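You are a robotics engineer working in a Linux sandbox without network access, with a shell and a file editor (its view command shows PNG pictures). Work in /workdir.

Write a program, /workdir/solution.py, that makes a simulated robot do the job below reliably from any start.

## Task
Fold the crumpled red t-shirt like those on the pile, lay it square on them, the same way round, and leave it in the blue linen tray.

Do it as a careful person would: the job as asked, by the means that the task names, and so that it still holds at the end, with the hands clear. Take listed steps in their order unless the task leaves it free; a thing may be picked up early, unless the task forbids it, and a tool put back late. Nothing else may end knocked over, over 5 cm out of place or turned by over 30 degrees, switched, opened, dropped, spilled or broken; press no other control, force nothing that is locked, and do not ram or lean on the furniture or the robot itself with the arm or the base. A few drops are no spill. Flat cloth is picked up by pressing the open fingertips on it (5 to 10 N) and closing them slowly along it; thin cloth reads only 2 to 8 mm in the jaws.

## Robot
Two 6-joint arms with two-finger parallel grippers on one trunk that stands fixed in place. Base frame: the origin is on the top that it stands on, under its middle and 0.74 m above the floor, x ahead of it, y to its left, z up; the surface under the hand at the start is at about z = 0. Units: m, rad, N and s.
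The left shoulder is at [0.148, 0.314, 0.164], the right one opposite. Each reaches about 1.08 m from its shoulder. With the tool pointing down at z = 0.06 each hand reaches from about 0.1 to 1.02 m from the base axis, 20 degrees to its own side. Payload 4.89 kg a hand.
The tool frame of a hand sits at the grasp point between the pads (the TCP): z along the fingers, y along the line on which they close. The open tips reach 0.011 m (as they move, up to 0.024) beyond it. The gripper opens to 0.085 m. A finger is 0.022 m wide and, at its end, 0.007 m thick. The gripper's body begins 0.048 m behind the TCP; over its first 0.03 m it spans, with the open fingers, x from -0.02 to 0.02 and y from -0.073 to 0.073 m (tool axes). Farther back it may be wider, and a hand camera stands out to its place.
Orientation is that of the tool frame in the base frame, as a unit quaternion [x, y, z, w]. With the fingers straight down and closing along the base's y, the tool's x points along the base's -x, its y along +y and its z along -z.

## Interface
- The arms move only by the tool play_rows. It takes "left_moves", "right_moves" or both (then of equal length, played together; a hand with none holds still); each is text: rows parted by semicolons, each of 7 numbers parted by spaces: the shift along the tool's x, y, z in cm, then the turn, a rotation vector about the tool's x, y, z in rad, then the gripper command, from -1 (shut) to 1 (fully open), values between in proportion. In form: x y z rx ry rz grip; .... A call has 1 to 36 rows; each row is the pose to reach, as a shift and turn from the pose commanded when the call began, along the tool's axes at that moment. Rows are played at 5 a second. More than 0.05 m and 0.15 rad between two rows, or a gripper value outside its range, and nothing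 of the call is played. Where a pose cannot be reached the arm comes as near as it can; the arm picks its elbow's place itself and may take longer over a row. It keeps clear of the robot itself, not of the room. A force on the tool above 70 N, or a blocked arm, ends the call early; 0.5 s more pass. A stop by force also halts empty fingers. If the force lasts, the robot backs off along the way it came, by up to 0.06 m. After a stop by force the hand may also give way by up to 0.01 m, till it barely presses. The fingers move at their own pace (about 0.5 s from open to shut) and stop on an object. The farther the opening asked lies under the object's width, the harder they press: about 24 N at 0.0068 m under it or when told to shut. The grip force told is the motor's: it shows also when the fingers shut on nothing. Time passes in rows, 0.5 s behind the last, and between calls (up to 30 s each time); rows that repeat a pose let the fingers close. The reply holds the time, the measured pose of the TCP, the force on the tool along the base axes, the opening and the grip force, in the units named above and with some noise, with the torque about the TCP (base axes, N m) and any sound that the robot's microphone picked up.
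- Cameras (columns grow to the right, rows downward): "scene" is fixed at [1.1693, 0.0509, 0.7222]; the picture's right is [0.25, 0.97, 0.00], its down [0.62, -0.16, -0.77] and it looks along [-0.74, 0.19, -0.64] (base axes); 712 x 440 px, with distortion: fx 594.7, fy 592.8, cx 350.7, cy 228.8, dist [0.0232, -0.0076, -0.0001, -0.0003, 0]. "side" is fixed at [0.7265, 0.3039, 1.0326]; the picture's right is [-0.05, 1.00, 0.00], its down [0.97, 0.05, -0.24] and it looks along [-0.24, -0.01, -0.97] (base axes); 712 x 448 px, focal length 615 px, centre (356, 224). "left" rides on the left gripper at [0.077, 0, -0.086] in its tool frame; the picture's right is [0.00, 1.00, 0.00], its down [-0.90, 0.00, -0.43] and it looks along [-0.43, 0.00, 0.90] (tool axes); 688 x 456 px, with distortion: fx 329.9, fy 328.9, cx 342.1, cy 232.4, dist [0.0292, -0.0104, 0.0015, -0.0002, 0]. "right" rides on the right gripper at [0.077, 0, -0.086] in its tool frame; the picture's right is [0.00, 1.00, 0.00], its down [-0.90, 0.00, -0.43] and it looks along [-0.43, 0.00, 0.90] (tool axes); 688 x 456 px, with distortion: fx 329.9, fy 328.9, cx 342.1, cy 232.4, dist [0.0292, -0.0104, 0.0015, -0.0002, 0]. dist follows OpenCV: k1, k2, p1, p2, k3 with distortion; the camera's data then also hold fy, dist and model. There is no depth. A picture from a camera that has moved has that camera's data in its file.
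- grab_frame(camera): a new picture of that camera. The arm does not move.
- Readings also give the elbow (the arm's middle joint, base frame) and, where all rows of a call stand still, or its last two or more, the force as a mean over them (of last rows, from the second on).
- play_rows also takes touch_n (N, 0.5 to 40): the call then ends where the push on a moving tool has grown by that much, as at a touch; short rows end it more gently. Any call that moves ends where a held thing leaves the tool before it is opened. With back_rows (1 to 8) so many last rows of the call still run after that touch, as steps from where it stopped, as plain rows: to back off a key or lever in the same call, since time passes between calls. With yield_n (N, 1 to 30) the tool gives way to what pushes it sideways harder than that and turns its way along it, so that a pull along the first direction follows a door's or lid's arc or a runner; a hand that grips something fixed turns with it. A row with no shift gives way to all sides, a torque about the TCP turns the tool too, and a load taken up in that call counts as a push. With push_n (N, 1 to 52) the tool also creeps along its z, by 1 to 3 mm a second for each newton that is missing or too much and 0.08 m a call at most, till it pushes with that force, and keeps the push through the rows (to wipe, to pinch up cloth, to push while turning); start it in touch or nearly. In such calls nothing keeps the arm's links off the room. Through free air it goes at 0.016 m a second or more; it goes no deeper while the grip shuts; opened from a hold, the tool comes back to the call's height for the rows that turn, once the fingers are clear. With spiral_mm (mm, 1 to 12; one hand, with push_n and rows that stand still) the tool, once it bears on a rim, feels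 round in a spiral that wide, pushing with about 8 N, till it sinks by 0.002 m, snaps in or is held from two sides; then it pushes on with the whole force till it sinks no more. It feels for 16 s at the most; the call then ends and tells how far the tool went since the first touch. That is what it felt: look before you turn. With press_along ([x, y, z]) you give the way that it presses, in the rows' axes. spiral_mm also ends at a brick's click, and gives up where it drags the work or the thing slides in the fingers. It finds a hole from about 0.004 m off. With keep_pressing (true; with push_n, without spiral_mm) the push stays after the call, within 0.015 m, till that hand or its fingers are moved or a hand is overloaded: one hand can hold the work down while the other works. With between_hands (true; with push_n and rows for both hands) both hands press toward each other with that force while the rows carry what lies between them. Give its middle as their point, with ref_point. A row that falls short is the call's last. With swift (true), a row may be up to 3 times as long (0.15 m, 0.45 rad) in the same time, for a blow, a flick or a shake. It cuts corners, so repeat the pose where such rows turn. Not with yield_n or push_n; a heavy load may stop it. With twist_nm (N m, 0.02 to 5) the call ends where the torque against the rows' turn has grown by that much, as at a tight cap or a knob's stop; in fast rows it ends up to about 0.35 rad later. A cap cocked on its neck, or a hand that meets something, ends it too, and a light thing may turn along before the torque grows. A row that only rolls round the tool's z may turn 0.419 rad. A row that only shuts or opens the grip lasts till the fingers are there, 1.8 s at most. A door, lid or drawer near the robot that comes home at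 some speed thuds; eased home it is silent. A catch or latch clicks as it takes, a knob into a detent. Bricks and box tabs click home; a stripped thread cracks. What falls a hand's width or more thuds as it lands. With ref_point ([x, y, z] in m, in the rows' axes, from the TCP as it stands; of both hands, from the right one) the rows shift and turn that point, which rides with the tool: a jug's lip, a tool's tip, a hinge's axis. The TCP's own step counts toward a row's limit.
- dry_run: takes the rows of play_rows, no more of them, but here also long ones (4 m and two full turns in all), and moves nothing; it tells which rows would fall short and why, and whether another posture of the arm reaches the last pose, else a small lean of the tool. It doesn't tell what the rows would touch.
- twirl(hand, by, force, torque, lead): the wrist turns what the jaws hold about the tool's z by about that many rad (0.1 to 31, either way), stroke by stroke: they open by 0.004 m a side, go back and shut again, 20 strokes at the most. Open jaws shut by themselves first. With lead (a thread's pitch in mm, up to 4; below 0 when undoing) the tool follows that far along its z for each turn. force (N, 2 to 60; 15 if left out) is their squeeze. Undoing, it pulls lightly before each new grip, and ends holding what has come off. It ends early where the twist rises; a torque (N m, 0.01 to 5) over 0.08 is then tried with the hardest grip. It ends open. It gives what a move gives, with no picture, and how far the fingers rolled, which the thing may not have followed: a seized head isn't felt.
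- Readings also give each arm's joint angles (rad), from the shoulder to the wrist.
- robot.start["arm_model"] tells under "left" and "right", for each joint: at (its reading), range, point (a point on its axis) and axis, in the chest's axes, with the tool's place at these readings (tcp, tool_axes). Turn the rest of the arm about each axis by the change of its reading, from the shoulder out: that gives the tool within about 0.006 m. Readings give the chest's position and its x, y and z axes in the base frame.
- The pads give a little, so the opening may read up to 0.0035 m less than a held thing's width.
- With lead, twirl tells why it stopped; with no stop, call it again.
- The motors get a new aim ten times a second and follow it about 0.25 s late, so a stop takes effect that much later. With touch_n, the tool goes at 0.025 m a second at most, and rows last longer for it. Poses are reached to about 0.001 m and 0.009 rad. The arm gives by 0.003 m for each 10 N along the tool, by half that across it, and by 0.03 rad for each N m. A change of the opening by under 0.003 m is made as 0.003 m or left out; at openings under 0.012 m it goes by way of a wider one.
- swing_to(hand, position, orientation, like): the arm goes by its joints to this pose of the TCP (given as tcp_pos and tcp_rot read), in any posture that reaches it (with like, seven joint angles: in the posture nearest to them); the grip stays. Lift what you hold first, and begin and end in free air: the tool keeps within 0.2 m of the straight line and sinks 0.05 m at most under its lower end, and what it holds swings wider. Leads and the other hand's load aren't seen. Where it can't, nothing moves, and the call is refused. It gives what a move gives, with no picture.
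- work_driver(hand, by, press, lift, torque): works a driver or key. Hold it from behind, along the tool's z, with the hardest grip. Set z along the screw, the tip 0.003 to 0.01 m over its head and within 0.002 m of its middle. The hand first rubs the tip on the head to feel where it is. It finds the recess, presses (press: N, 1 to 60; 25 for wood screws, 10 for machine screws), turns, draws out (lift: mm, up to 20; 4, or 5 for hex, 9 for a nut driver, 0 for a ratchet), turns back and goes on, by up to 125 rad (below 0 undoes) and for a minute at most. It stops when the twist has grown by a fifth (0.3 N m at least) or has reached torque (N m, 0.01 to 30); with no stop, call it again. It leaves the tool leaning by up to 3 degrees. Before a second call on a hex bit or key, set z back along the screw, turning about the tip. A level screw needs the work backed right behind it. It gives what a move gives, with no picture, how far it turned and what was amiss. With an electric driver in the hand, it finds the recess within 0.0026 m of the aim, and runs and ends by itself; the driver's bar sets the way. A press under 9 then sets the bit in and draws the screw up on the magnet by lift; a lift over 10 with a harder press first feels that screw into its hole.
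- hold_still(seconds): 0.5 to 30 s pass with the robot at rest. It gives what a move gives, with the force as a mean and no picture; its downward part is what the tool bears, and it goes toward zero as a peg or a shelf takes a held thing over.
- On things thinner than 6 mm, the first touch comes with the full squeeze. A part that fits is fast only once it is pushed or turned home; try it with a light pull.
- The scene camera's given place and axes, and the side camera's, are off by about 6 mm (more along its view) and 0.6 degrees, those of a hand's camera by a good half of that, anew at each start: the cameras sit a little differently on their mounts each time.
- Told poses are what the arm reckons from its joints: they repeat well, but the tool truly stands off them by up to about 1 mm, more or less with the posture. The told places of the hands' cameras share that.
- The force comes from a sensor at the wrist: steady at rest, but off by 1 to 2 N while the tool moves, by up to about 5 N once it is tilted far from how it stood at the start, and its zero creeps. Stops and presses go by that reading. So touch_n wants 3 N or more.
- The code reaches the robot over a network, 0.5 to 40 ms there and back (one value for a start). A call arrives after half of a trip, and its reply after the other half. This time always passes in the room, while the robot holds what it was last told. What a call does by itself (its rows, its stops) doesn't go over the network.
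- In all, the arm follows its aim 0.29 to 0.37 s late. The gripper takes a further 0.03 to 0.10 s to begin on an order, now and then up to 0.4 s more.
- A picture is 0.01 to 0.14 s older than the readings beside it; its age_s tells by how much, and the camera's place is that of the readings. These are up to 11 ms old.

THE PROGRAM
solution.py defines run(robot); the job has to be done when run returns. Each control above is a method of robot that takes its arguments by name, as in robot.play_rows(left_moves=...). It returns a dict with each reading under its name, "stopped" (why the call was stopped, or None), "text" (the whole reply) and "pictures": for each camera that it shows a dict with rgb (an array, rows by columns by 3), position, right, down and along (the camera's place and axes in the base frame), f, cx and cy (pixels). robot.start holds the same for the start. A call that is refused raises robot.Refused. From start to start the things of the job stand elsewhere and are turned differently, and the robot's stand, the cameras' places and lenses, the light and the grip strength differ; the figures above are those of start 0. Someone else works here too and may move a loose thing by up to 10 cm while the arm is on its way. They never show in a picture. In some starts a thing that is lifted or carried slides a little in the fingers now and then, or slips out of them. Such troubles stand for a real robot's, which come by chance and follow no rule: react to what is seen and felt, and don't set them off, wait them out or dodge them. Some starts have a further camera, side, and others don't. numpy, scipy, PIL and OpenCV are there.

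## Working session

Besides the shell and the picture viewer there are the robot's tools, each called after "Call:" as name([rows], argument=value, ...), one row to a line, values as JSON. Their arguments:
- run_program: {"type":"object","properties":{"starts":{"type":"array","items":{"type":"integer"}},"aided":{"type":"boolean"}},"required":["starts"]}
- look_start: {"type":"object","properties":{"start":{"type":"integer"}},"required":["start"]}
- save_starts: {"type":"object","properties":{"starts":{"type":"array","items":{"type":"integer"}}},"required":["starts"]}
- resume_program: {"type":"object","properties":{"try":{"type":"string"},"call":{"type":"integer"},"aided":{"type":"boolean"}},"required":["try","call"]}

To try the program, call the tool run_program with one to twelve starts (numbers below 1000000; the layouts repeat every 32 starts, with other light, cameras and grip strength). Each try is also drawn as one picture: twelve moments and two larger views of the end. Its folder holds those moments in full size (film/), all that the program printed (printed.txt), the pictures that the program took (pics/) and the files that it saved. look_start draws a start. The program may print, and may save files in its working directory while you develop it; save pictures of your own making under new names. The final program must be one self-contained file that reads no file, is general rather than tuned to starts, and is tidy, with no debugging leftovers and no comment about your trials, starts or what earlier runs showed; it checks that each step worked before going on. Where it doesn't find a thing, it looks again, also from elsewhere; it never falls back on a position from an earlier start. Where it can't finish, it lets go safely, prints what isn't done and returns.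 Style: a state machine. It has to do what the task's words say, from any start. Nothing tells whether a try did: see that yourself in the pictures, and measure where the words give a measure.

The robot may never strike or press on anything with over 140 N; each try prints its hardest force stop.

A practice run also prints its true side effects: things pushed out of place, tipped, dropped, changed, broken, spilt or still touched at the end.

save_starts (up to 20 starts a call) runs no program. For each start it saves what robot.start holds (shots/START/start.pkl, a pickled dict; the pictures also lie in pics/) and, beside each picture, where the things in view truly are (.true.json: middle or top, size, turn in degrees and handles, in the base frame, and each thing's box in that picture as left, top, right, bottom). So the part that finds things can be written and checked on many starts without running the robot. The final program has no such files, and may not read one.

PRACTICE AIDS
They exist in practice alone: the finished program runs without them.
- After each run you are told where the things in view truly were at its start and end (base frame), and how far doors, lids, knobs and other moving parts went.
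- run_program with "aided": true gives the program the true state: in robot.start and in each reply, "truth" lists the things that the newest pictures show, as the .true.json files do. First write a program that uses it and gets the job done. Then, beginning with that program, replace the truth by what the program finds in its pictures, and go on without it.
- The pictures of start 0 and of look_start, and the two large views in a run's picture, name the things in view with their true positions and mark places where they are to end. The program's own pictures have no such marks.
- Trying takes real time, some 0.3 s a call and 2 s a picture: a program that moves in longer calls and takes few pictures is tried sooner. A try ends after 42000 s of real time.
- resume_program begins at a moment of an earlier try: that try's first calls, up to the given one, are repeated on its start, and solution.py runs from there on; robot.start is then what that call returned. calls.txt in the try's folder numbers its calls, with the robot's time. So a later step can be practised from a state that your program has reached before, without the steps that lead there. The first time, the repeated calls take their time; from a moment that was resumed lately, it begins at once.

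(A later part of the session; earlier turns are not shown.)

```bash
cd /workdir; sed -n '/STATE measure/,$p' runs/012_start21/log.txt | cut -c1-230; cat tools/replay.py | head -40; cat sim/go.py
```

```text
 3644s t=150.9 #78 STATE measure
 3664s t=153.6 #79   play  | [0.324, -0.066, 0.45] F[-1.0, 0.2, -0.1] g0.0852 | [0.324, -0.436, 0.45] F[-0.3, -0.4, 0.5] g0.0852
 3666s t=153.6 #80     truth open 0.39 neck [0.181, -0.26, 0.002] own [[0.121, -0.149, 0.027], [0.421, -0.414, 0.009], [0.345, -0.306, 0.001], [0.323, -0.231, 0.016]] top 0.047
 3667s t=153.6 #81   cloth area 0.132 hidden 0.0002 up False letters False at [0.355, -0.238]
 3668s t=153.6 #81   match (0.740,0.016,-152.8) iou 0.906
 3668s t=153.6 #81   edge from [0.36, 0.0] way (0, -1): 0.150
 3668s t=153.6 #81   edge from [0.42, 0.0] way (0, -1): 0.149
 3668s t=153.6 #81   edge from [0.48, 0.0] way (0, -1): 0.151
 3668s t=153.6 #81   edge from [0.54, 0.0] way (0, -1): 0.150
 3668s t=153.6 #81   edge from [0.55, 0.08] way (1, 0): 0.091
 3668s t=153.6 #81   edge from [0.55, 0.06] way (1, 0): 0.092
 3668s t=153.6 #81   edge from [0.55, -0.06] way (1, 0): 0.084
 3668s t=153.6 #81   edge from [0.55, -0.08] way (1, 0): 0.088
 3668s t=153.6 #81   squared (0.745,0.024,-153.0) bulge 0.001
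 3668s t=153.6 #81   edge from [0.45, -0.1] way (-1, 0): 0.138
 3668s t=153.6 #81   edge from [0.45, 0.1] way (-1, 0): 0.152
 3668s t=153.6 #81   edge from [0.601, 0.0] way (0, -1): 0.141
 3668s t=153.6 #81   edge from [0.348, 0.0] way (0, -1): 0.144
 3668s t=153.6 #81 STATE fetch_tray
 3681s t=157.4 #82   play  | [0.625, 0.355, 0.529] F[-0.7, -0.1, 0.3] g0.0852 | [0.406, -0.421, 0.445] F[0.1, -0.1, 1.1] g0.0852
 3683s t=157.4 #83   tray (0.624,0.377,2.2) seen 1.00
 3692s t=160.6 #84   play  | [0.637, 0.54, 0.072] F[0.3, 0.6, 0.0] g0.06 | [0.406, -0.421, 0.445] F[0.1, -0.5, 1.4] g0.0852
 3703s t=164.0 #85   play touch_n | [0.637, 0.549, 0.024] F[0.2, 0.7, -0.5] g0.06 | [0.406, -0.42, 0.445] F[-0.1, -0.7, 1.2] g0.0852
 3726s t=168.1 #86   play  | [0.648, 0.284, 0.211] F[0.0, 0.6, -0.7] g0.06 | [0.406, -0.421, 0.445] F[0.7, -0.1, 1.1] g0.0852
 3733s t=170.1 #87   play  | [0.634, 0.116, 0.528] F[-0.2, 0.2, 0.3] g0.0852 | [0.407, -0.42, 0.446] F[0.7, -0.5, 1.3] g0.0852
 3735s t=170.1 #88   tray (0.632,0.136,2.1) seen 1.00
 3735s t=170.1 #88   pile (0.639,0.142,3.3)
 3735s t=170.1 #88 STATE drape
 3759s t=173.3 #89   play  | [0.368, -0.002, 0.033] F[-0.6, -0.2, 1.5] g0.0604 | [0.149, -0.116, 0.034] F[-0.7, 0.3, 3.8] g0.0604
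 3861s t=176.2 #90   play  | [0.379, -0.024, 0.028] F[-0.3, -0.3, 12.0] g0.0084 | [0.163, -0.136, 0.028] F[-1.7, 3.0, 12.3] g0.0072
 3925s t=177.9 #92   play  | [0.427, -0.116, 0.185] F[-2.0, -0.4, 0.5] g0.0072 | [0.205, -0.232, 0.186] F[1.7, 1.2, 0.5] g0.0068
 3930s t=177.9 #94     truth open 0.28 neck [0.187, -0.282, 0.037] own [[0.169, -0.261, 0.176], [0.421, -0.414, 0.009], [0.345, -0.306, 0.001], [0.326, -0.235, 0.015]] top 0.19
 3930s t=177.9 #94   left_behind False scoop 0.033 0.45 0.027 truth [0.187, -0.282, 0.037]
 4087s t=182.5 #95   play  | [0.765, 0.08, 0.567] F[-4.4, -1.8, 1.5] g0.0068 | [0.51, 0.049, 0.57] F[2.8, 0.4, -1.0] g0.006
 4346s t=187.3 #97   play  | [0.778, 0.026, 0.081] F[-1.3, 1.3, 1.9] g0.0064 | [0.513, 0.01, 0.081] F[0.9, 1.3, 1.0] g0.006
 4403s t=189.2 #99   play  | [0.776, 0.008, 0.19] F[-0.7, 0.3, -0.4] g0.0236 | [0.513, -0.009, 0.191] F[-0.3, -0.7, -0.4] g0.024
 4403s t=189.2 #99 STATE check
 4409s t=191.2 #100   play  | [0.637, 0.338, 0.447] F[-1.2, -0.1, 0.3] g0.0852 | [0.639, -0.054, 0.449] F[0.3, -0.8, -0.8] g0.0852
 4411s t=191.2 #101     truth open 0.28 neck [0.481, 0.15, 0.045] own [[0.486, 0.007, 0.047], [0.535, 0.108, 0.048], [0.627, 0.095, 0.044], [0.629, 0.211, 0.056]] top 0.082
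 4411s t=191.2 #101     TRUTH [{'name': 'red staff t-shirt', 'centre': [0.66, 0.146, 0.055], 'corners': [[0.475, 0.273, 0.052], [0.487, -0.006, 0.054], [0.81, 0.02, 0.066], [0.809, 0.277, 0.06]], 'top_z': 0.082, 'own_corners': [[0
 4412s t=191.2 #102 STATE finish
 4418s t=193.3 #103   play  | [0.632, 0.116, 0.528] F[-0.6, 0.3, -0.2] g0.0852 | [0.4, -0.42, 0.444] F[0.1, 0.0, 1.3] g0.0852
 4419s t=193.3 #104   tray (0.633,0.135,1.7) seen 1.00
 4427s t=195.6 #105   play  | [0.638, -0.054, 0.07] F[-0.1, 0.6, -0.1] g0.0596 | [0.4, -0.42, 0.444] F[0.8, -0.2, 1.1] g0.0852
 4434s t=198.1 #106   play touch_n | [0.638, -0.049, 0.022] F[0.0, 0.1, 0.2] g0.0596 | [0.4, -0.42, 0.444] F[1.0, 0.0, 0.8] g0.0852
 4532s t=202.3 #107   play  | [0.632, 0.154, 0.21] F[-0.1, 0.1, -0.3] g0.0596 | [0.4, -0.42, 0.444] F[0.2, 0.0, 0.9] g0.0852
 4538s t=203.8 #108   play  | [0.627, 0.358, 0.526] F[-1.1, -0.3, -0.1] g0.0852 | [0.4, -0.419, 0.446] F[0.3, 0.0, 1.0] g0.0852
 4540s t=203.8 #109     truth open 0.28 neck [0.474, 0.377, 0.045] own [[0.478, 0.233, 0.046], [0.529, 0.334, 0.048], [0.621, 0.32, 0.044], [0.623, 0.437, 0.056]] top 0.082
 4540s t=203.8 #109   tray (0.626,0.363,1.1) seen 1.00
 4550s t=205.9 #110   play  | [0.399, 0.42, 0.448] F[-0.4, 0.0, 0.4] g0.0852 | [0.4, -0.42, 0.446] F[0.5, 0.2, 0.9] g0.0852
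 4550s t=205.9 #110 END
import sys,pickle,numpy as np,math
from scipy.spatial.transform import Rotation as R
sys.path.insert(0,'/workdir/tools'); from rooms import load
np.set_printoptions(precision=3,suppress=True,linewidth=200)
H=('left','right')
class Stub:
    class Refused(Exception): pass
    def __init__(s,g,S,st,taut):
        s.g=g; s.taut=taut; s.start=pickle.load(open(f'/workdir/shots/{st%32}/start.pkl','rb')); s.calls=[]
        s.R={h:g['attitude'](S['pose'][h][None])[0] for h in H}; s.p={h:S['at'][3*k:3*k+3] for k,h in enumerate(H)}; s.gr={h:S['pose'][h][6] for h in H}; s.start.update(s.reply())
    def reply(s,stop=None):
        o=dict(stopped=stop,text='')
        for h in H: o[h+'_tcp_pos']=s.p[h].tolist(); o[h+'_tcp_rot']=s.R[h].as_quat().tolist(); o[h+'_finger_gap']=max(0.003,(s.gr[h]+1)*0.0425); o[h+'_force']=[0,0,0]
        return o
    def play_rows(s,**k):
        P={};Q={}
        for h in H:
            if h+'_moves' in k:
                r=np.array([[float(x) for x in l.split()] for l in k[h+'_moves'].split(';')]); P[h]=s.p[h]+s.R[h].apply(r[:,:3]/100); Q[h]=s.R[h]*R.from_rotvec(r[:,3:6]); s.gr[h]=r[-1,6]
        n=-1; stop=None
        if 'touch_n' in k and len(P)==2:
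            d=np.linalg.norm(P['left']-P['right'],axis=1)
            if d.max()>s.taut: n=int(np.argmax(d>s.taut)); stop='touch'
        s.calls.append((P,Q,k))
        for h in P: s.p[h]=P[h][n]; s.R[h]=Q[h][n]
        return s.reply(stop)
def restore(g,f,st,taut=9):
    S=pickle.load(open(f,'rb')); r=Stub(g,S,st,taut); job=g['Job'](r)
    F=lambda v:g['Frame'](*v[1:]) if isinstance(v,tuple) and v[:1]==('F',) else v
    job.__dict__.update({k:F(v) for k,v in S['job'].items()}); job.room.__dict__.update({k:F(v) for k,v in S['room'].items()})
    job.arms.pose=S['pose']; job.arms.holding=S['holding']; job.arms.read(r.start)
    if S['cloth']: job.cloth=g['Cloth'].__new__(g['Cloth']); job.cloth.__dict__.update(S['cloth']); job.cloth.evidence=1.0*job.cloth.mask-job.cloth.clear
    return job,r,S
if __name__=='__main__':
    g=load(); ns={}; exec(open('/workdir/exp/base.py').read(),ns)
    job,r,S=restore(g,sys.argv[1],int(sys.argv[2]),float(sys.argv[3])); getattr(job,S['state'])()
    P,Q,k=r.calls[int(sys.argv[4])]; print([a for a in k if 'moves' not in a])
    for i in range(len(P['left'])):
        t={h:P[h][i]+Q[h][i].apply([0,0,0.022]) for h in H}; q={h:ns['arm'](h,P[h][i],Q[h][i])[2] for h in H}
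        print(i+1,P['left'][i],P['right'][i],f"{np.linalg.norm(t['left']-t['right']):.3f}",' | '.join(' '.join(f'{v:5.2f}' for v in q[h].values()) for h in H))
import sys,shutil,os,time; from world import *
st=int(sys.argv[1]); opt=eval('dict('+','.join(sys.argv[2:])+')'); d=f'/workdir/sim/out/{st}'; shutil.rmtree(d,ignore_errors=True); os.makedirs(d)
g={}; exec(compile(open('/workdir/devsol.py').read(),'/workdir/devsol.py','exec'),g); g['_Log'].dir=d; g['DEV'].update(opt)
w=World(st,out=1,slip=opt.get('slip',0))
if opt.get('flat'):
    x,y,a,f=opt['flat']; q=np.c_[UV[:,1]-0.34,UV[:,0]*f]@axes(math.radians(a))[:2,:2]; X[:,:2]=q+[x,y]; X[:,2]=0.003; V[:]=0
w.every=opt.get('every',5); t=time.time(); g['run'](w)
w.frames.append(w.top(w.pile,800)); w.save(d+'/film.jpg',6)
print(st,f'{time.time()-t:.0f}s t={w.t:.0f}',w.verdict(),w.notes[:5]); print('  ',' '.join(l.split('STATE')[1].strip() if 'STATE' in l else '['+l.split('TROUBLE')[1].strip()+']' for l in open(d+'/log.txt') if 'STATE' in l or 'TROUBLE' in l))
```

View /workdir/view/o.jpg

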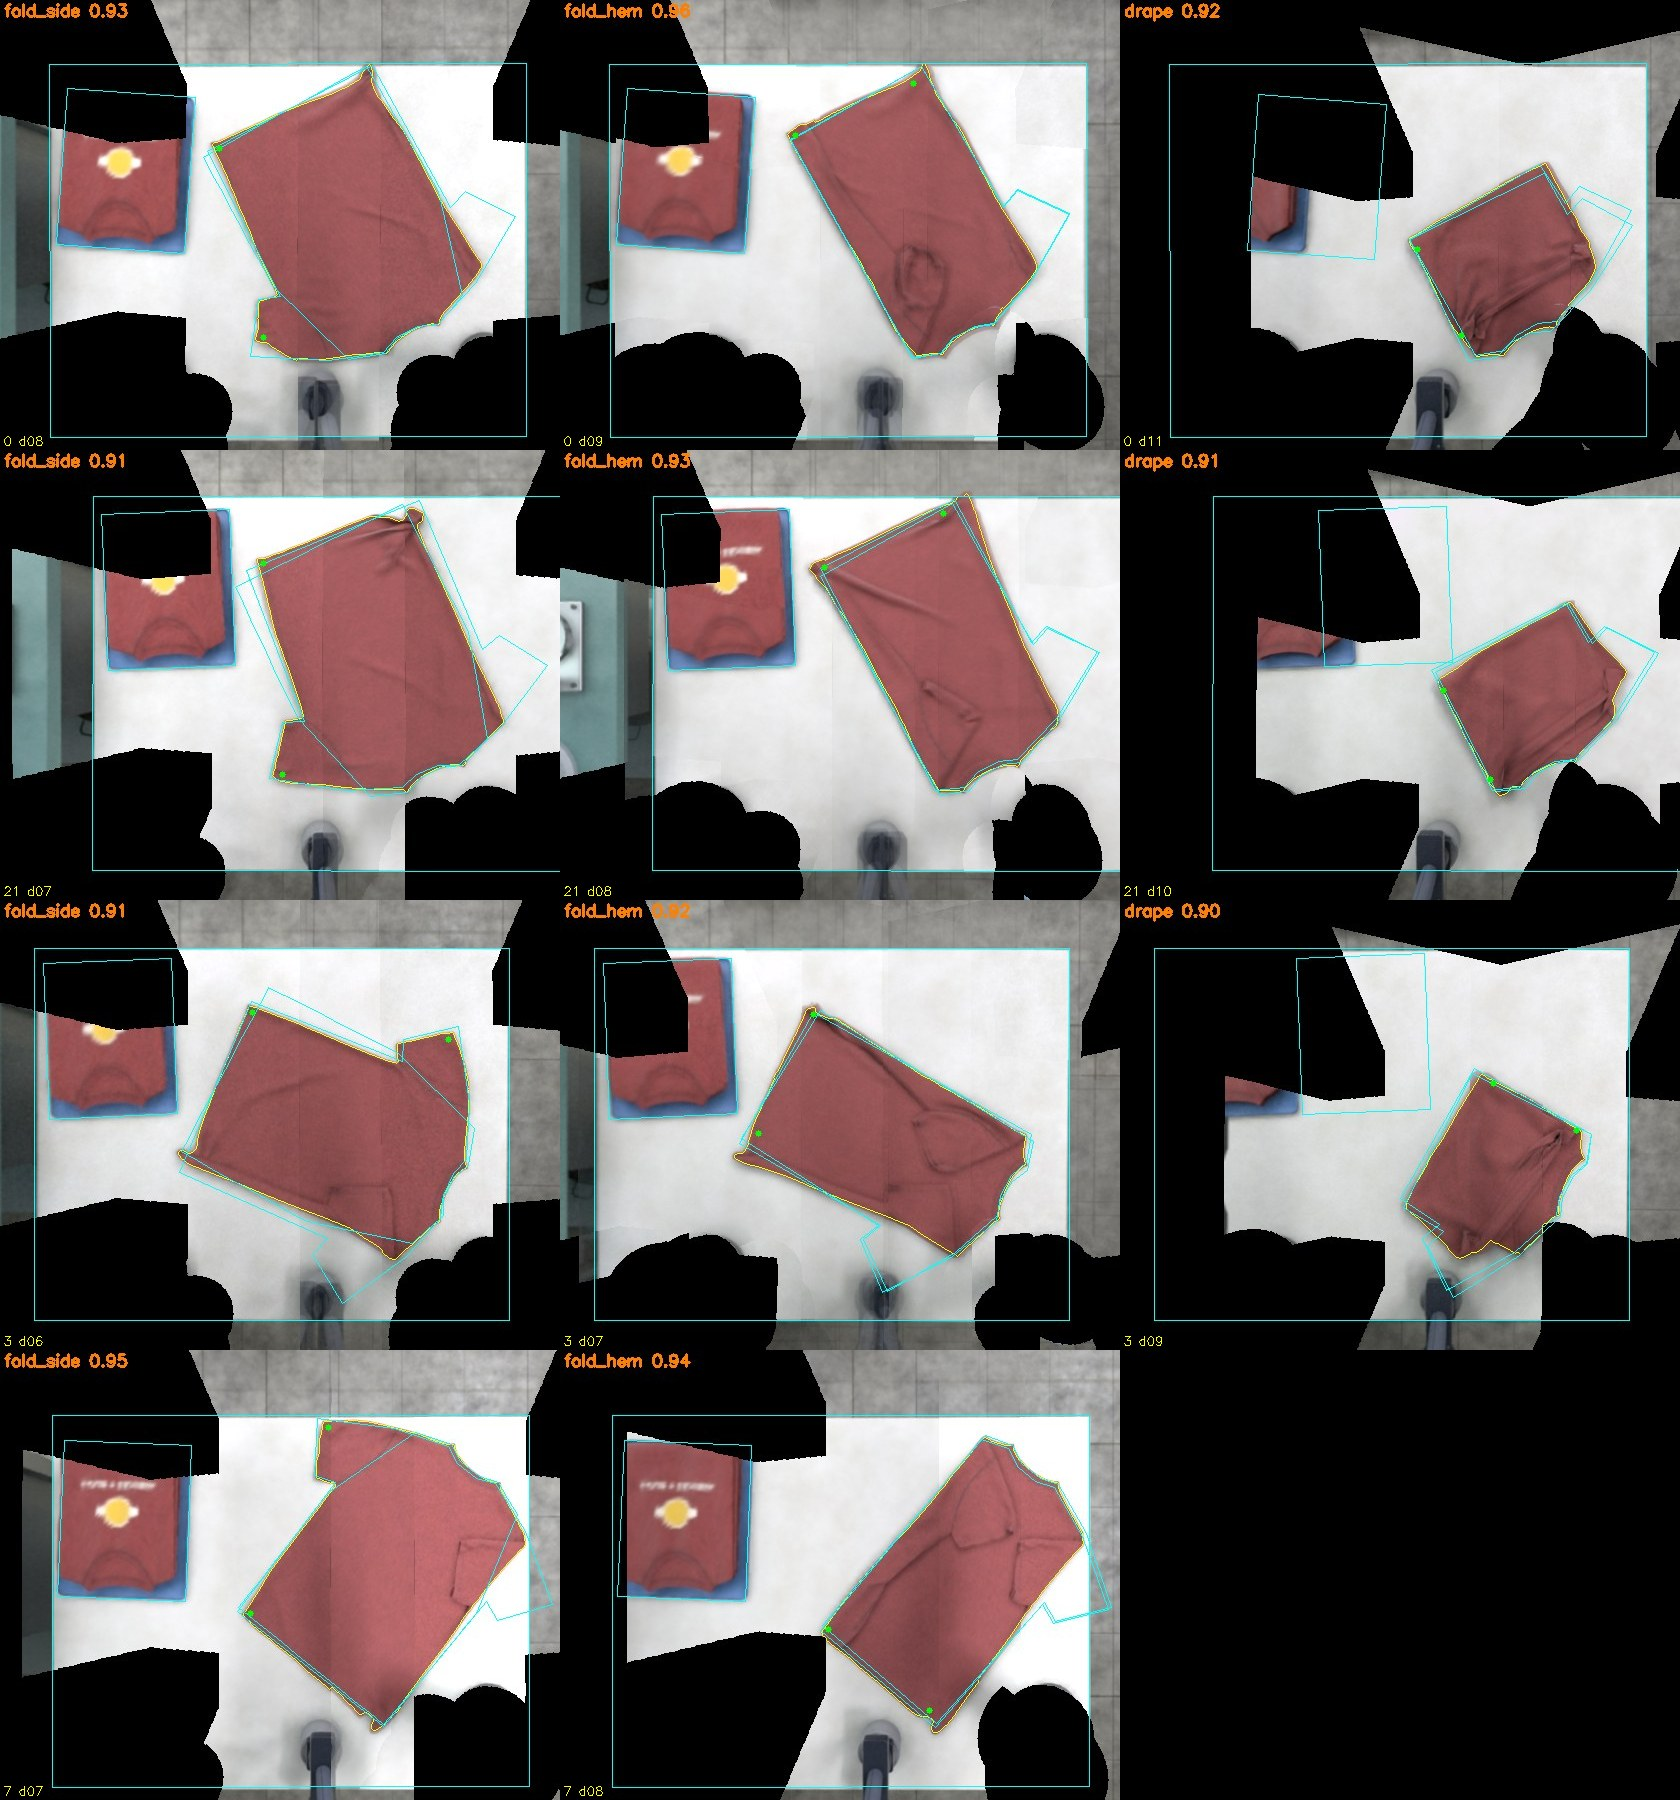

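```bash
cd /workdir; ls -la src; cat sim/world.py | head -150
```

```text
total 108
drwxr-xr-x  2 agent agent  4096 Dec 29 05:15 .
drwxr-xr-x 14 agent agent  4096 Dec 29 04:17 ..
-rw-r--r--  1 agent agent 21136 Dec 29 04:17 a_arms.py
-rw-r--r--  1 agent agent 19189 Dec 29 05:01 b_eyes.py
-rw-r--r--  1 agent agent 41334 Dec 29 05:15 c_job.py
-rw-r--r--  1 agent agent  9259 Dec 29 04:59 dev.py
"""Stand-in for the robot and the room, on the quick cloth model."""
import sys, os, json, pickle, math, glob, time, numpy as np, cv2
from scipy.spatial.transform import Rotation as Rot, Slerp
import cloth as C
from cloth import X,V,W,PIN,PT,NOC,UV,tri,K,BOX,CNT,CYL,FH
ns={}; exec(open('/workdir/exp/base.py').read(),ns); arm,apart,tipf=ns['arm'],ns['apart'],ns['tip']
H=('left','right'); CAM=np.array([[0,1,0],[-0.9027,0,-0.4303],[-0.4303,0,0.9027]]).T
RED=(150,72,74)
def texture(front):
    t=np.zeros((700,760,3),np.uint8); t[:]=RED; P=lambda x,y:(int(380+x*1000),int(y*1000))
    if front:
        cv2.rectangle(t,P(-.055,.455),P(.055,.475),(215,220,205),-1); cv2.circle(t,P(0,.465),38,(215,220,205),-1); cv2.circle(t,P(0,.465),32,(215,190,75),-1)
        for x in np.arange(-.092,.09,.0125): cv2.rectangle(t,P(x,.394),P(x+.007,.41),(200,190,180),-1)
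        cv2.ellipse(t,P(0,.65),(73,90),0,180,360,(125,60,62),3)
    for s in(-1,1): cv2.line(t,P(s*.242,.412),P(s*.2,.618),(115,62,64),2)
    return t
TEX=[texture(0),texture(1)]
def boxtris(c,ax,h,n=1):
    out=[]; g=np.linspace(-1,1,n+1)
    for a in range(3):
        b,d=(a+1)%3,(a+2)%3
        for s in(-1,1):
            p=lambda i,j:c+ax[a]*h[a]*s+ax[b]*h[b]*g[i]+ax[d]*h[d]*g[j]
            for i in range(n):
                for j in range(n): out+=[[p(i,j),p(i+1,j),p(i+1,j+1)],[p(i,j),p(i+1,j+1),p(i,j+1)]]
    return np.array(out)
def axes(a): return np.array([[math.cos(a),math.sin(a),0],[-math.sin(a),math.cos(a),0],[0,0,1]])
class World:
    class Refused(Exception): pass
    def __init__(s,st,out=None,slip=0.0):
        s.rg=rg=np.random.default_rng(st); s.st=st; s.out=out; s.slip=slip; s.notes=[]; s.frames=[]; s.t=0.0; s.npic=0; s.asleep=0
        base=pickle.load(open(f'/workdir/shots/{st%32}/start.pkl','rb'))
        th=sum([json.load(open(g))['things'] for g in glob.glob(f'/workdir/shots/{st%32}/pics/*.true.json')],[])
        p=max([x for x in th if x['name']=='folded staff t-shirt'],key=lambda x:x['centre'][2]); heap=[x for x in th if x['name']=='red staff t-shirt'][0]['centre']
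        s.pile=np.array(p['centre'][:2]+[0.]); s.pa=axes(math.radians(p['yaw']-90)); A=s.ta=axes(-math.pi/4 if p['yaw']<70 else 0.)
        u,w,_=A@s.pile; far=u+rg.uniform(0.215,0.27); far=max(far,0.79) if p['yaw']>70 else far; left=w+rg.uniform(0.175,0.19)
        s.boxes=[(A[0]*(far-0.465)+A[1]*(left-0.59)+[0,0,-0.02],A,np.array([0.465,0.59,0.02]),(222,230,220),14),(s.pile+[0,0,0.0045],s.pa,np.array([0.195,0.16,0.0045]),(85,120,170),3),
                 (s.pile+s.pa[0]*0.015+[0,0,0.025],s.pa,np.array([0.171,0.143,0.018]),RED,3),(np.array([0,0,-0.84]),np.eye(3),np.array([3,3,0.1]),(130,135,128),16),
                 (A[0]*(far-0.275-0.6)+A[1]*(left+0.35)+[0,0,0.1],A,np.array([0.6,0.35,0.02]),(100,140,130),8)]
        for k,(c,ax,h,_,_) in enumerate(s.boxes): BOX[k,0,:3]=c; BOX[k,1:3,:3]=ax[:2]; BOX[k,3,:3]=h
        CNT[3]=len(s.boxes); CYL[:3]=[[0.06,0.42,0.24,0.075],[0.06,-0.42,0.24,0.075],[0,0,0.3,0.035]]
        T=[boxtris(c,ax,h,n) for c,ax,h,_,n in s.boxes]; s.col=np.vstack([np.tile(b[3],(len(t),1)) for b,t in zip(s.boxes,T)]); s.static=np.vstack(T)
        o=np.array([[-.143,.303],[.143,.303],[.143,.64],[.073,.675],[0,.66],[-.073,.675],[-.143,.64]]); s.puv=np.array([[[0,.45],o[k],o[(k+1)%7]] for k in range(7)])
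        s.ptri=s.pile+(0.489-s.puv[...,1:])*s.pa[0]+s.puv[...,:1]*s.pa[1]+[0,0,0.0435]
        s.cams={k:{a:b for a,b in v.items() if a!='rgb'}|{'shape':v['rgb'].shape[:2]} for k,v in base['pictures'].items()}
        s.err={k:(rg.normal(0,0.002 if k in H else 0.0035,3),Rot.from_rotvec(rg.normal(0,0.0035 if k in H else 0.006,3))) for k in s.cams}
        s.gain=rg.uniform(0.7,1.1)*rg.uniform(0.94,1.06,3)
        s.p={h:np.array(base[h+'_tcp_pos'],float) for h in H}; s.R={h:Rot.from_quat(base[h+'_tcp_rot']) for h in H}
        s.gap={h:0.085 for h in H}; s.g={h:1.0 for h in H}; s.hold={h:None for h in H}; s.F={h:np.zeros(3) for h in H}; s.base=base; s.home=s.pile.copy()
        s.crumple(heap); s.start=dict(base,**s.reply(None)); s.start['pictures']={c:s.picture(c) for c in s.cams}
    def crumple(s,at):
        f=f'/workdir/sim/heaps/{s.st}.npy'; rg=s.rg; PIN[:]=-1; W[:]=1; NOC[:]=0; V[:]=0; C.XR[:]=9
        if os.path.exists(f): X[:]=np.load(f); return
        rg=np.random.default_rng(s.st+999); a=rg.uniform(0,6.28); q=(UV-[0,0.34])@axes(a)[:2,:2]; n=CNT[3]; keep=BOX[0].copy(); BOX[0,3,:2]=5; CNT[3]=1; cy=CYL.copy(); CYL[:]=9
        X[:,0]=0.5+0.03*np.sin(q[:,0]*14+a); X[:,1]=q[:,0]*0.95; X[:,2]=q[:,1]+0.5; i=np.argmin(np.linalg.norm(q-[rg.uniform(-.15,.15),rg.uniform(.1,.3)],axis=1)); PIN[i]=2; W[i]=0; PT[i]=X[i]
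        d=C.PAR[2]; C.PAR[2]=5
        for k in range(120): K['step'](10)
        for k in range(400):
            PT[i,2]-=0.004; PT[i,:2]+=0.002*np.array([math.cos(k*0.06+a),math.sin(k*0.05)]); K['step'](10)
            if PT[i,2]<0.13: break
        PIN[:]=-1; W[:]=1
        for k in range(100): K['step'](10)
        X[:,:2]+=np.array(at[:2])-(X[:,:2].min(0)+X[:,:2].max(0))/2; C.PAR[2]=d; CNT[3]=n; BOX[0]=keep; CYL[:]=cy; V[:]=0
        for k in range(60): K['step'](10)
        os.makedirs('/workdir/sim/heaps',exist_ok=True); np.save(f,X)
    def note(s,m):
        if not s.notes or s.notes[-1][1][:14]!=m[:14]: s.notes.append((round(s.t,1),m))
    def render(s,pos,M,f,cx,cy,shape,own=None):
        if getattr(s,'dirty',0): s.static=np.vstack([boxtris(c,ax,h,n) for c,ax,h,_,n in s.boxes]); s.dirty=False
        h,w=shape; parts=[X[tri,:3],s.ptri,s.static]; col=[np.tile(RED,(len(tri)+7,1)),s.col]
        ang=np.linspace(0,2*math.pi,9); ring=np.cos(ang)[:,None]*M[:,0]+np.sin(ang)[:,None]*M[:,1]
        for k in (H if own!='none' else ()):
            S=arm(k,s.p[k],s.R[k])[0][:-3]; S=S[:-9] if own==k else S
            T=np.array([[[q[:3],q[:3]+ring[j]*q[3],q[:3]+ring[j+1]*q[3]] for j in range(8)] for q in S]).reshape(-1,3,3); parts.append(T); col.append(np.tile((150,155,155),(len(T),1)))
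            A=s.R[k].as_matrix().T; tp=tipf(s.gap[k]/0.0425-1)
            for sg in(-1,1):
                for c,hh in(([0,sg*(s.gap[k]/2+0.0035),tp-0.019],[0.011,0.0035,0.019]),([0,sg*(s.gap[k]/2+0.012),tp-0.045],[0.012,0.009,0.02])):
                    parts.append(boxtris(s.p[k]+np.array(c)@A,A,hh)); col.append(np.tile((35,36,36),(12,1)))
        parts.append(boxtris(np.array([-0.03,0,0.4]),np.eye(3),[0.015,0.015,0.4],3)); col.append(np.tile((60,65,80),(108,1)))
        T=np.vstack(parts); col=np.vstack(col).astype('f4'); q=(T-pos)@M; z=np.where(q[...,2]>0.012,1/np.maximum(q[...,2],1e-6),-1); n=len(T)
        C.RT[:n,:,0]=np.clip(q[...,0]*z*f+cx,-1e5,1e5); C.RT[:n,:,1]=np.clip(q[...,1]*z*f+cy,-1e5,1e5); C.RT[:n,:,2]=z; C.ZB[:]=0; C.ID[:]=n-1; K['raster'](n,w,h)
        I=C.ID[:h,:w]; B=C.BA[:h,:w,:3]; N=np.cross(T[:,1]-T[:,0],T[:,2]-T[:,0]); N/=np.linalg.norm(N,axis=1)[:,None]+1e-12; face=(N*(pos-T[:,0])).sum(1)>0; N[~face]*=-1
        im=col[I]; m=I<len(tri)+7; uv=(np.vstack([UV[tri],s.puv])[I[m]]*B[m][...,None]).sum(1); face[len(tri):]=True
        r,c=np.clip((uv[:,1]*1000).astype(int),0,699),np.clip((uv[:,0]*1000+380).astype(int),0,759)
        im[m]=np.where(face[I[m]][:,None],TEX[1][r,c],TEX[0][r,c]); im*=(0.68+0.32*N@[0.2,0.15,0.97])[I][...,None]
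        d=1/np.maximum(C.ZB[:h,:w],0.2); im*=(1-np.clip((d-cv2.GaussianBlur(d,(0,0),3))*40,0,0.3))[...,None]
        return im
    def picture(s,c):
        k=dict(s.cams[c]); shape=k.pop('shape')
        if c in H: M=s.R[c].as_matrix()@CAM; pos=s.p[c]+s.R[c].apply([0.077,0,-0.086])
        else: M=np.array([k['right'],k['down'],k['along']]).T; pos=np.array(k['position'])
        k.update(position=pos.tolist(),right=M[:,0].tolist(),down=M[:,1].tolist(),along=M[:,2].tolist(),fy=k['f'],dist=np.zeros(5))
        e,r=s.err[c]; im=s.render(pos+M@e,M@r.as_matrix(),k['f'],k['cx'],k['cy'],shape,c)
        k['rgb']=np.clip(cv2.GaussianBlur(im*s.gain,(0,0),0.7)+s.rg.normal(0,2,im.shape),0,255).astype(np.uint8); return k
    def film(s,tag=''):
        if s.out is None: return
        t=np.array([0.45,0.08,0.15]); pos=t+s.ta[0]*1.1+s.ta[1]*-0.55+[0,0,1.0]; al=(t-pos)/np.linalg.norm(t-pos); rt=np.cross(al,[0,0,1]); rt/=np.linalg.norm(rt)
        im=s.render(pos,np.stack([rt,np.cross(al,rt),al],1),400,175,135,(250,350)).clip(0,255).astype(np.uint8)
        cv2.putText(im,f'{s.t:.1f} {tag}',(3,12),0,0.42,(255,255,0),1); s.frames.append(im)
    def top(s,c=None,f=560):
        c=np.array([0.45,0.08,0]) if c is None else c
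        im=s.render(c+[0,0,1.6],np.array([[0,-1,0],[-1,0,0],[0,0,-1.]]).T,f,175,125,(250,350),'none').clip(0,255).astype(np.uint8)
        return im
    def grab_frame(s,camera):
        if camera not in s.cams: raise s.Refused('no such camera')
        s.npic+=1; return {'pictures':{camera:s.picture(camera)},'stopped':None}
    def reply(s,stop,text=''):
        o={'stopped':stop,'text':text,'clock':round(s.t,1),'pictures':{}}
        for h in H:
            o[h+'_tcp_pos']=s.p[h].round(4).tolist(); o[h+'_tcp_rot']=s.R[h].as_quat().round(4).tolist(); o[h+'_force']=(s.F[h]+s.rg.normal(0,0.4,3)).round(1).tolist(); o[h+'_finger_gap']=round(s.gap[h],4)
        return o
    def ground(s,p):
        for c,ax,h,_,_ in s.boxes[2::-1]:
            if (np.abs(ax[:2]@(p-c))<h[:2]).all(): return c[2]+h[2]
        return -0.74
    def drop(s,h):
        m=PIN==H.index(h); PIN[m]=-1; W[m]=1; s.hold[h]=None; s.free=s.t
    def shove(s):
        for h in H:
            tp=tipf(s.gap[h]/0.0425-1); t=s.p[h]+s.R[h].apply([0,0,tp])
            if t[2]<0.012 and s.gap[h]>0.05 and s.hold[h] is None:
                q=s.pa[:2]@(t-s.pile); e=np.array([0.206,0.171])-np.abs(q)
                if (e>0).all():
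                    a=e.argmin(); d=-np.sign(q[a])*e[a]*s.pa[a]
                    if e[a]>0.012: s.note('HIT tray from above'); continue
                    on=(np.abs((X[:,:3]-s.pile)@s.pa[:2].T)<[0.2,0.165]).all(1)&(X[:,2]>0.008)
                    if on.mean()>0.7: on[:]=True
                    X[on,:3]+=d; s.pile=s.pile+d; s.ptri=s.ptri+d; s.dirty=True
                    for k in(1,2): s.boxes[k]=(s.boxes[k][0]+d,*s.boxes[k][1:]); BOX[k,0,:3]+=d
    def tick(s,ms=20):
        s.t+=ms/1000; lost=False; s.shove()
        for k,h in enumerate(H):
            want=(s.g[h]+1)*0.0425; old=s.gap[h]; s.gap[h]=float(np.clip(want,old-0.17*ms/1000,old+0.17*ms/1000)); tp=tipf(s.gap[h]/0.0425-1); M=s.R[h].as_matrix()
            if s.hold[h] is None and s.gap[h]<old-1e-5 and want<0.056 and old>0.012 and s.p[h][2]-s.ground(s.p[h])<0.055:
                q=(X[:,:3]-s.p[h])@M; m=np.flatnonzero((np.abs(q[:,0])<0.017)&(np.abs(q[:,1])<old/2+0.006)&(q[:,2]>-0.03)&(q[:,2]<tp+0.009)&(PIN<0))
                if len(m):
                    a=q[m].copy(); b=a.copy(); b[:,1]*=0.08; b[:,2]=np.minimum(a[:,2]+0.024-tp,0.024)-np.clip(old/2-np.abs(a[:,1]),0,1)*0.9-0.002
                    s.hold[h]=(m,a,b,old); PIN[m]=k; W[m]=0
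            if s.hold[h] is not None:
                m,a,b,g0=s.hold[h]; s.gap[h]=max(s.gap[h],0.003)
                if s.gap[h]>old+1e-5 and s.gap[h]>0.012: s.drop(h)
                elif np.linalg.norm(s.F[h])>25 and s.p[h][2]>0.1 or (s.p[h][2]>0.15 and s.rg.random()<s.slip*ms/1000): s.drop(h); lost=True; s.note(f'slip {h} {np.linalg.norm(s.F[h]):.0f} N')
                else:
                    f=min(1,(g0-s.gap[h])/(g0-0.003)); PT[m,:3]=(a+(b-a)*f)@M.T+s.p[h]; PT[m,2]=np.maximum(PT[m,2],s.ground(s.p[h])+0.002)
        P=X[PIN>=0,:3]; NOC[:]=0
        if len(P): NOC[:]=np.linalg.norm(X[:,None,:3]-P[None],axis=2).min(1)<0.012
        moving=len(P) and np.abs(PT[PIN>=0]-X[PIN>=0]).max()>2e-5
        s.asleep=0 if moving or np.sort(np.abs(V).max(1))[-8]>0.012 or getattr(s,'free',0)>s.t-0.3 else s.asleep+1
        if s.asleep<10:
            FH[:]=0; K['step'](ms); s.busy=getattr(s,'busy',0)+ms/1000
```

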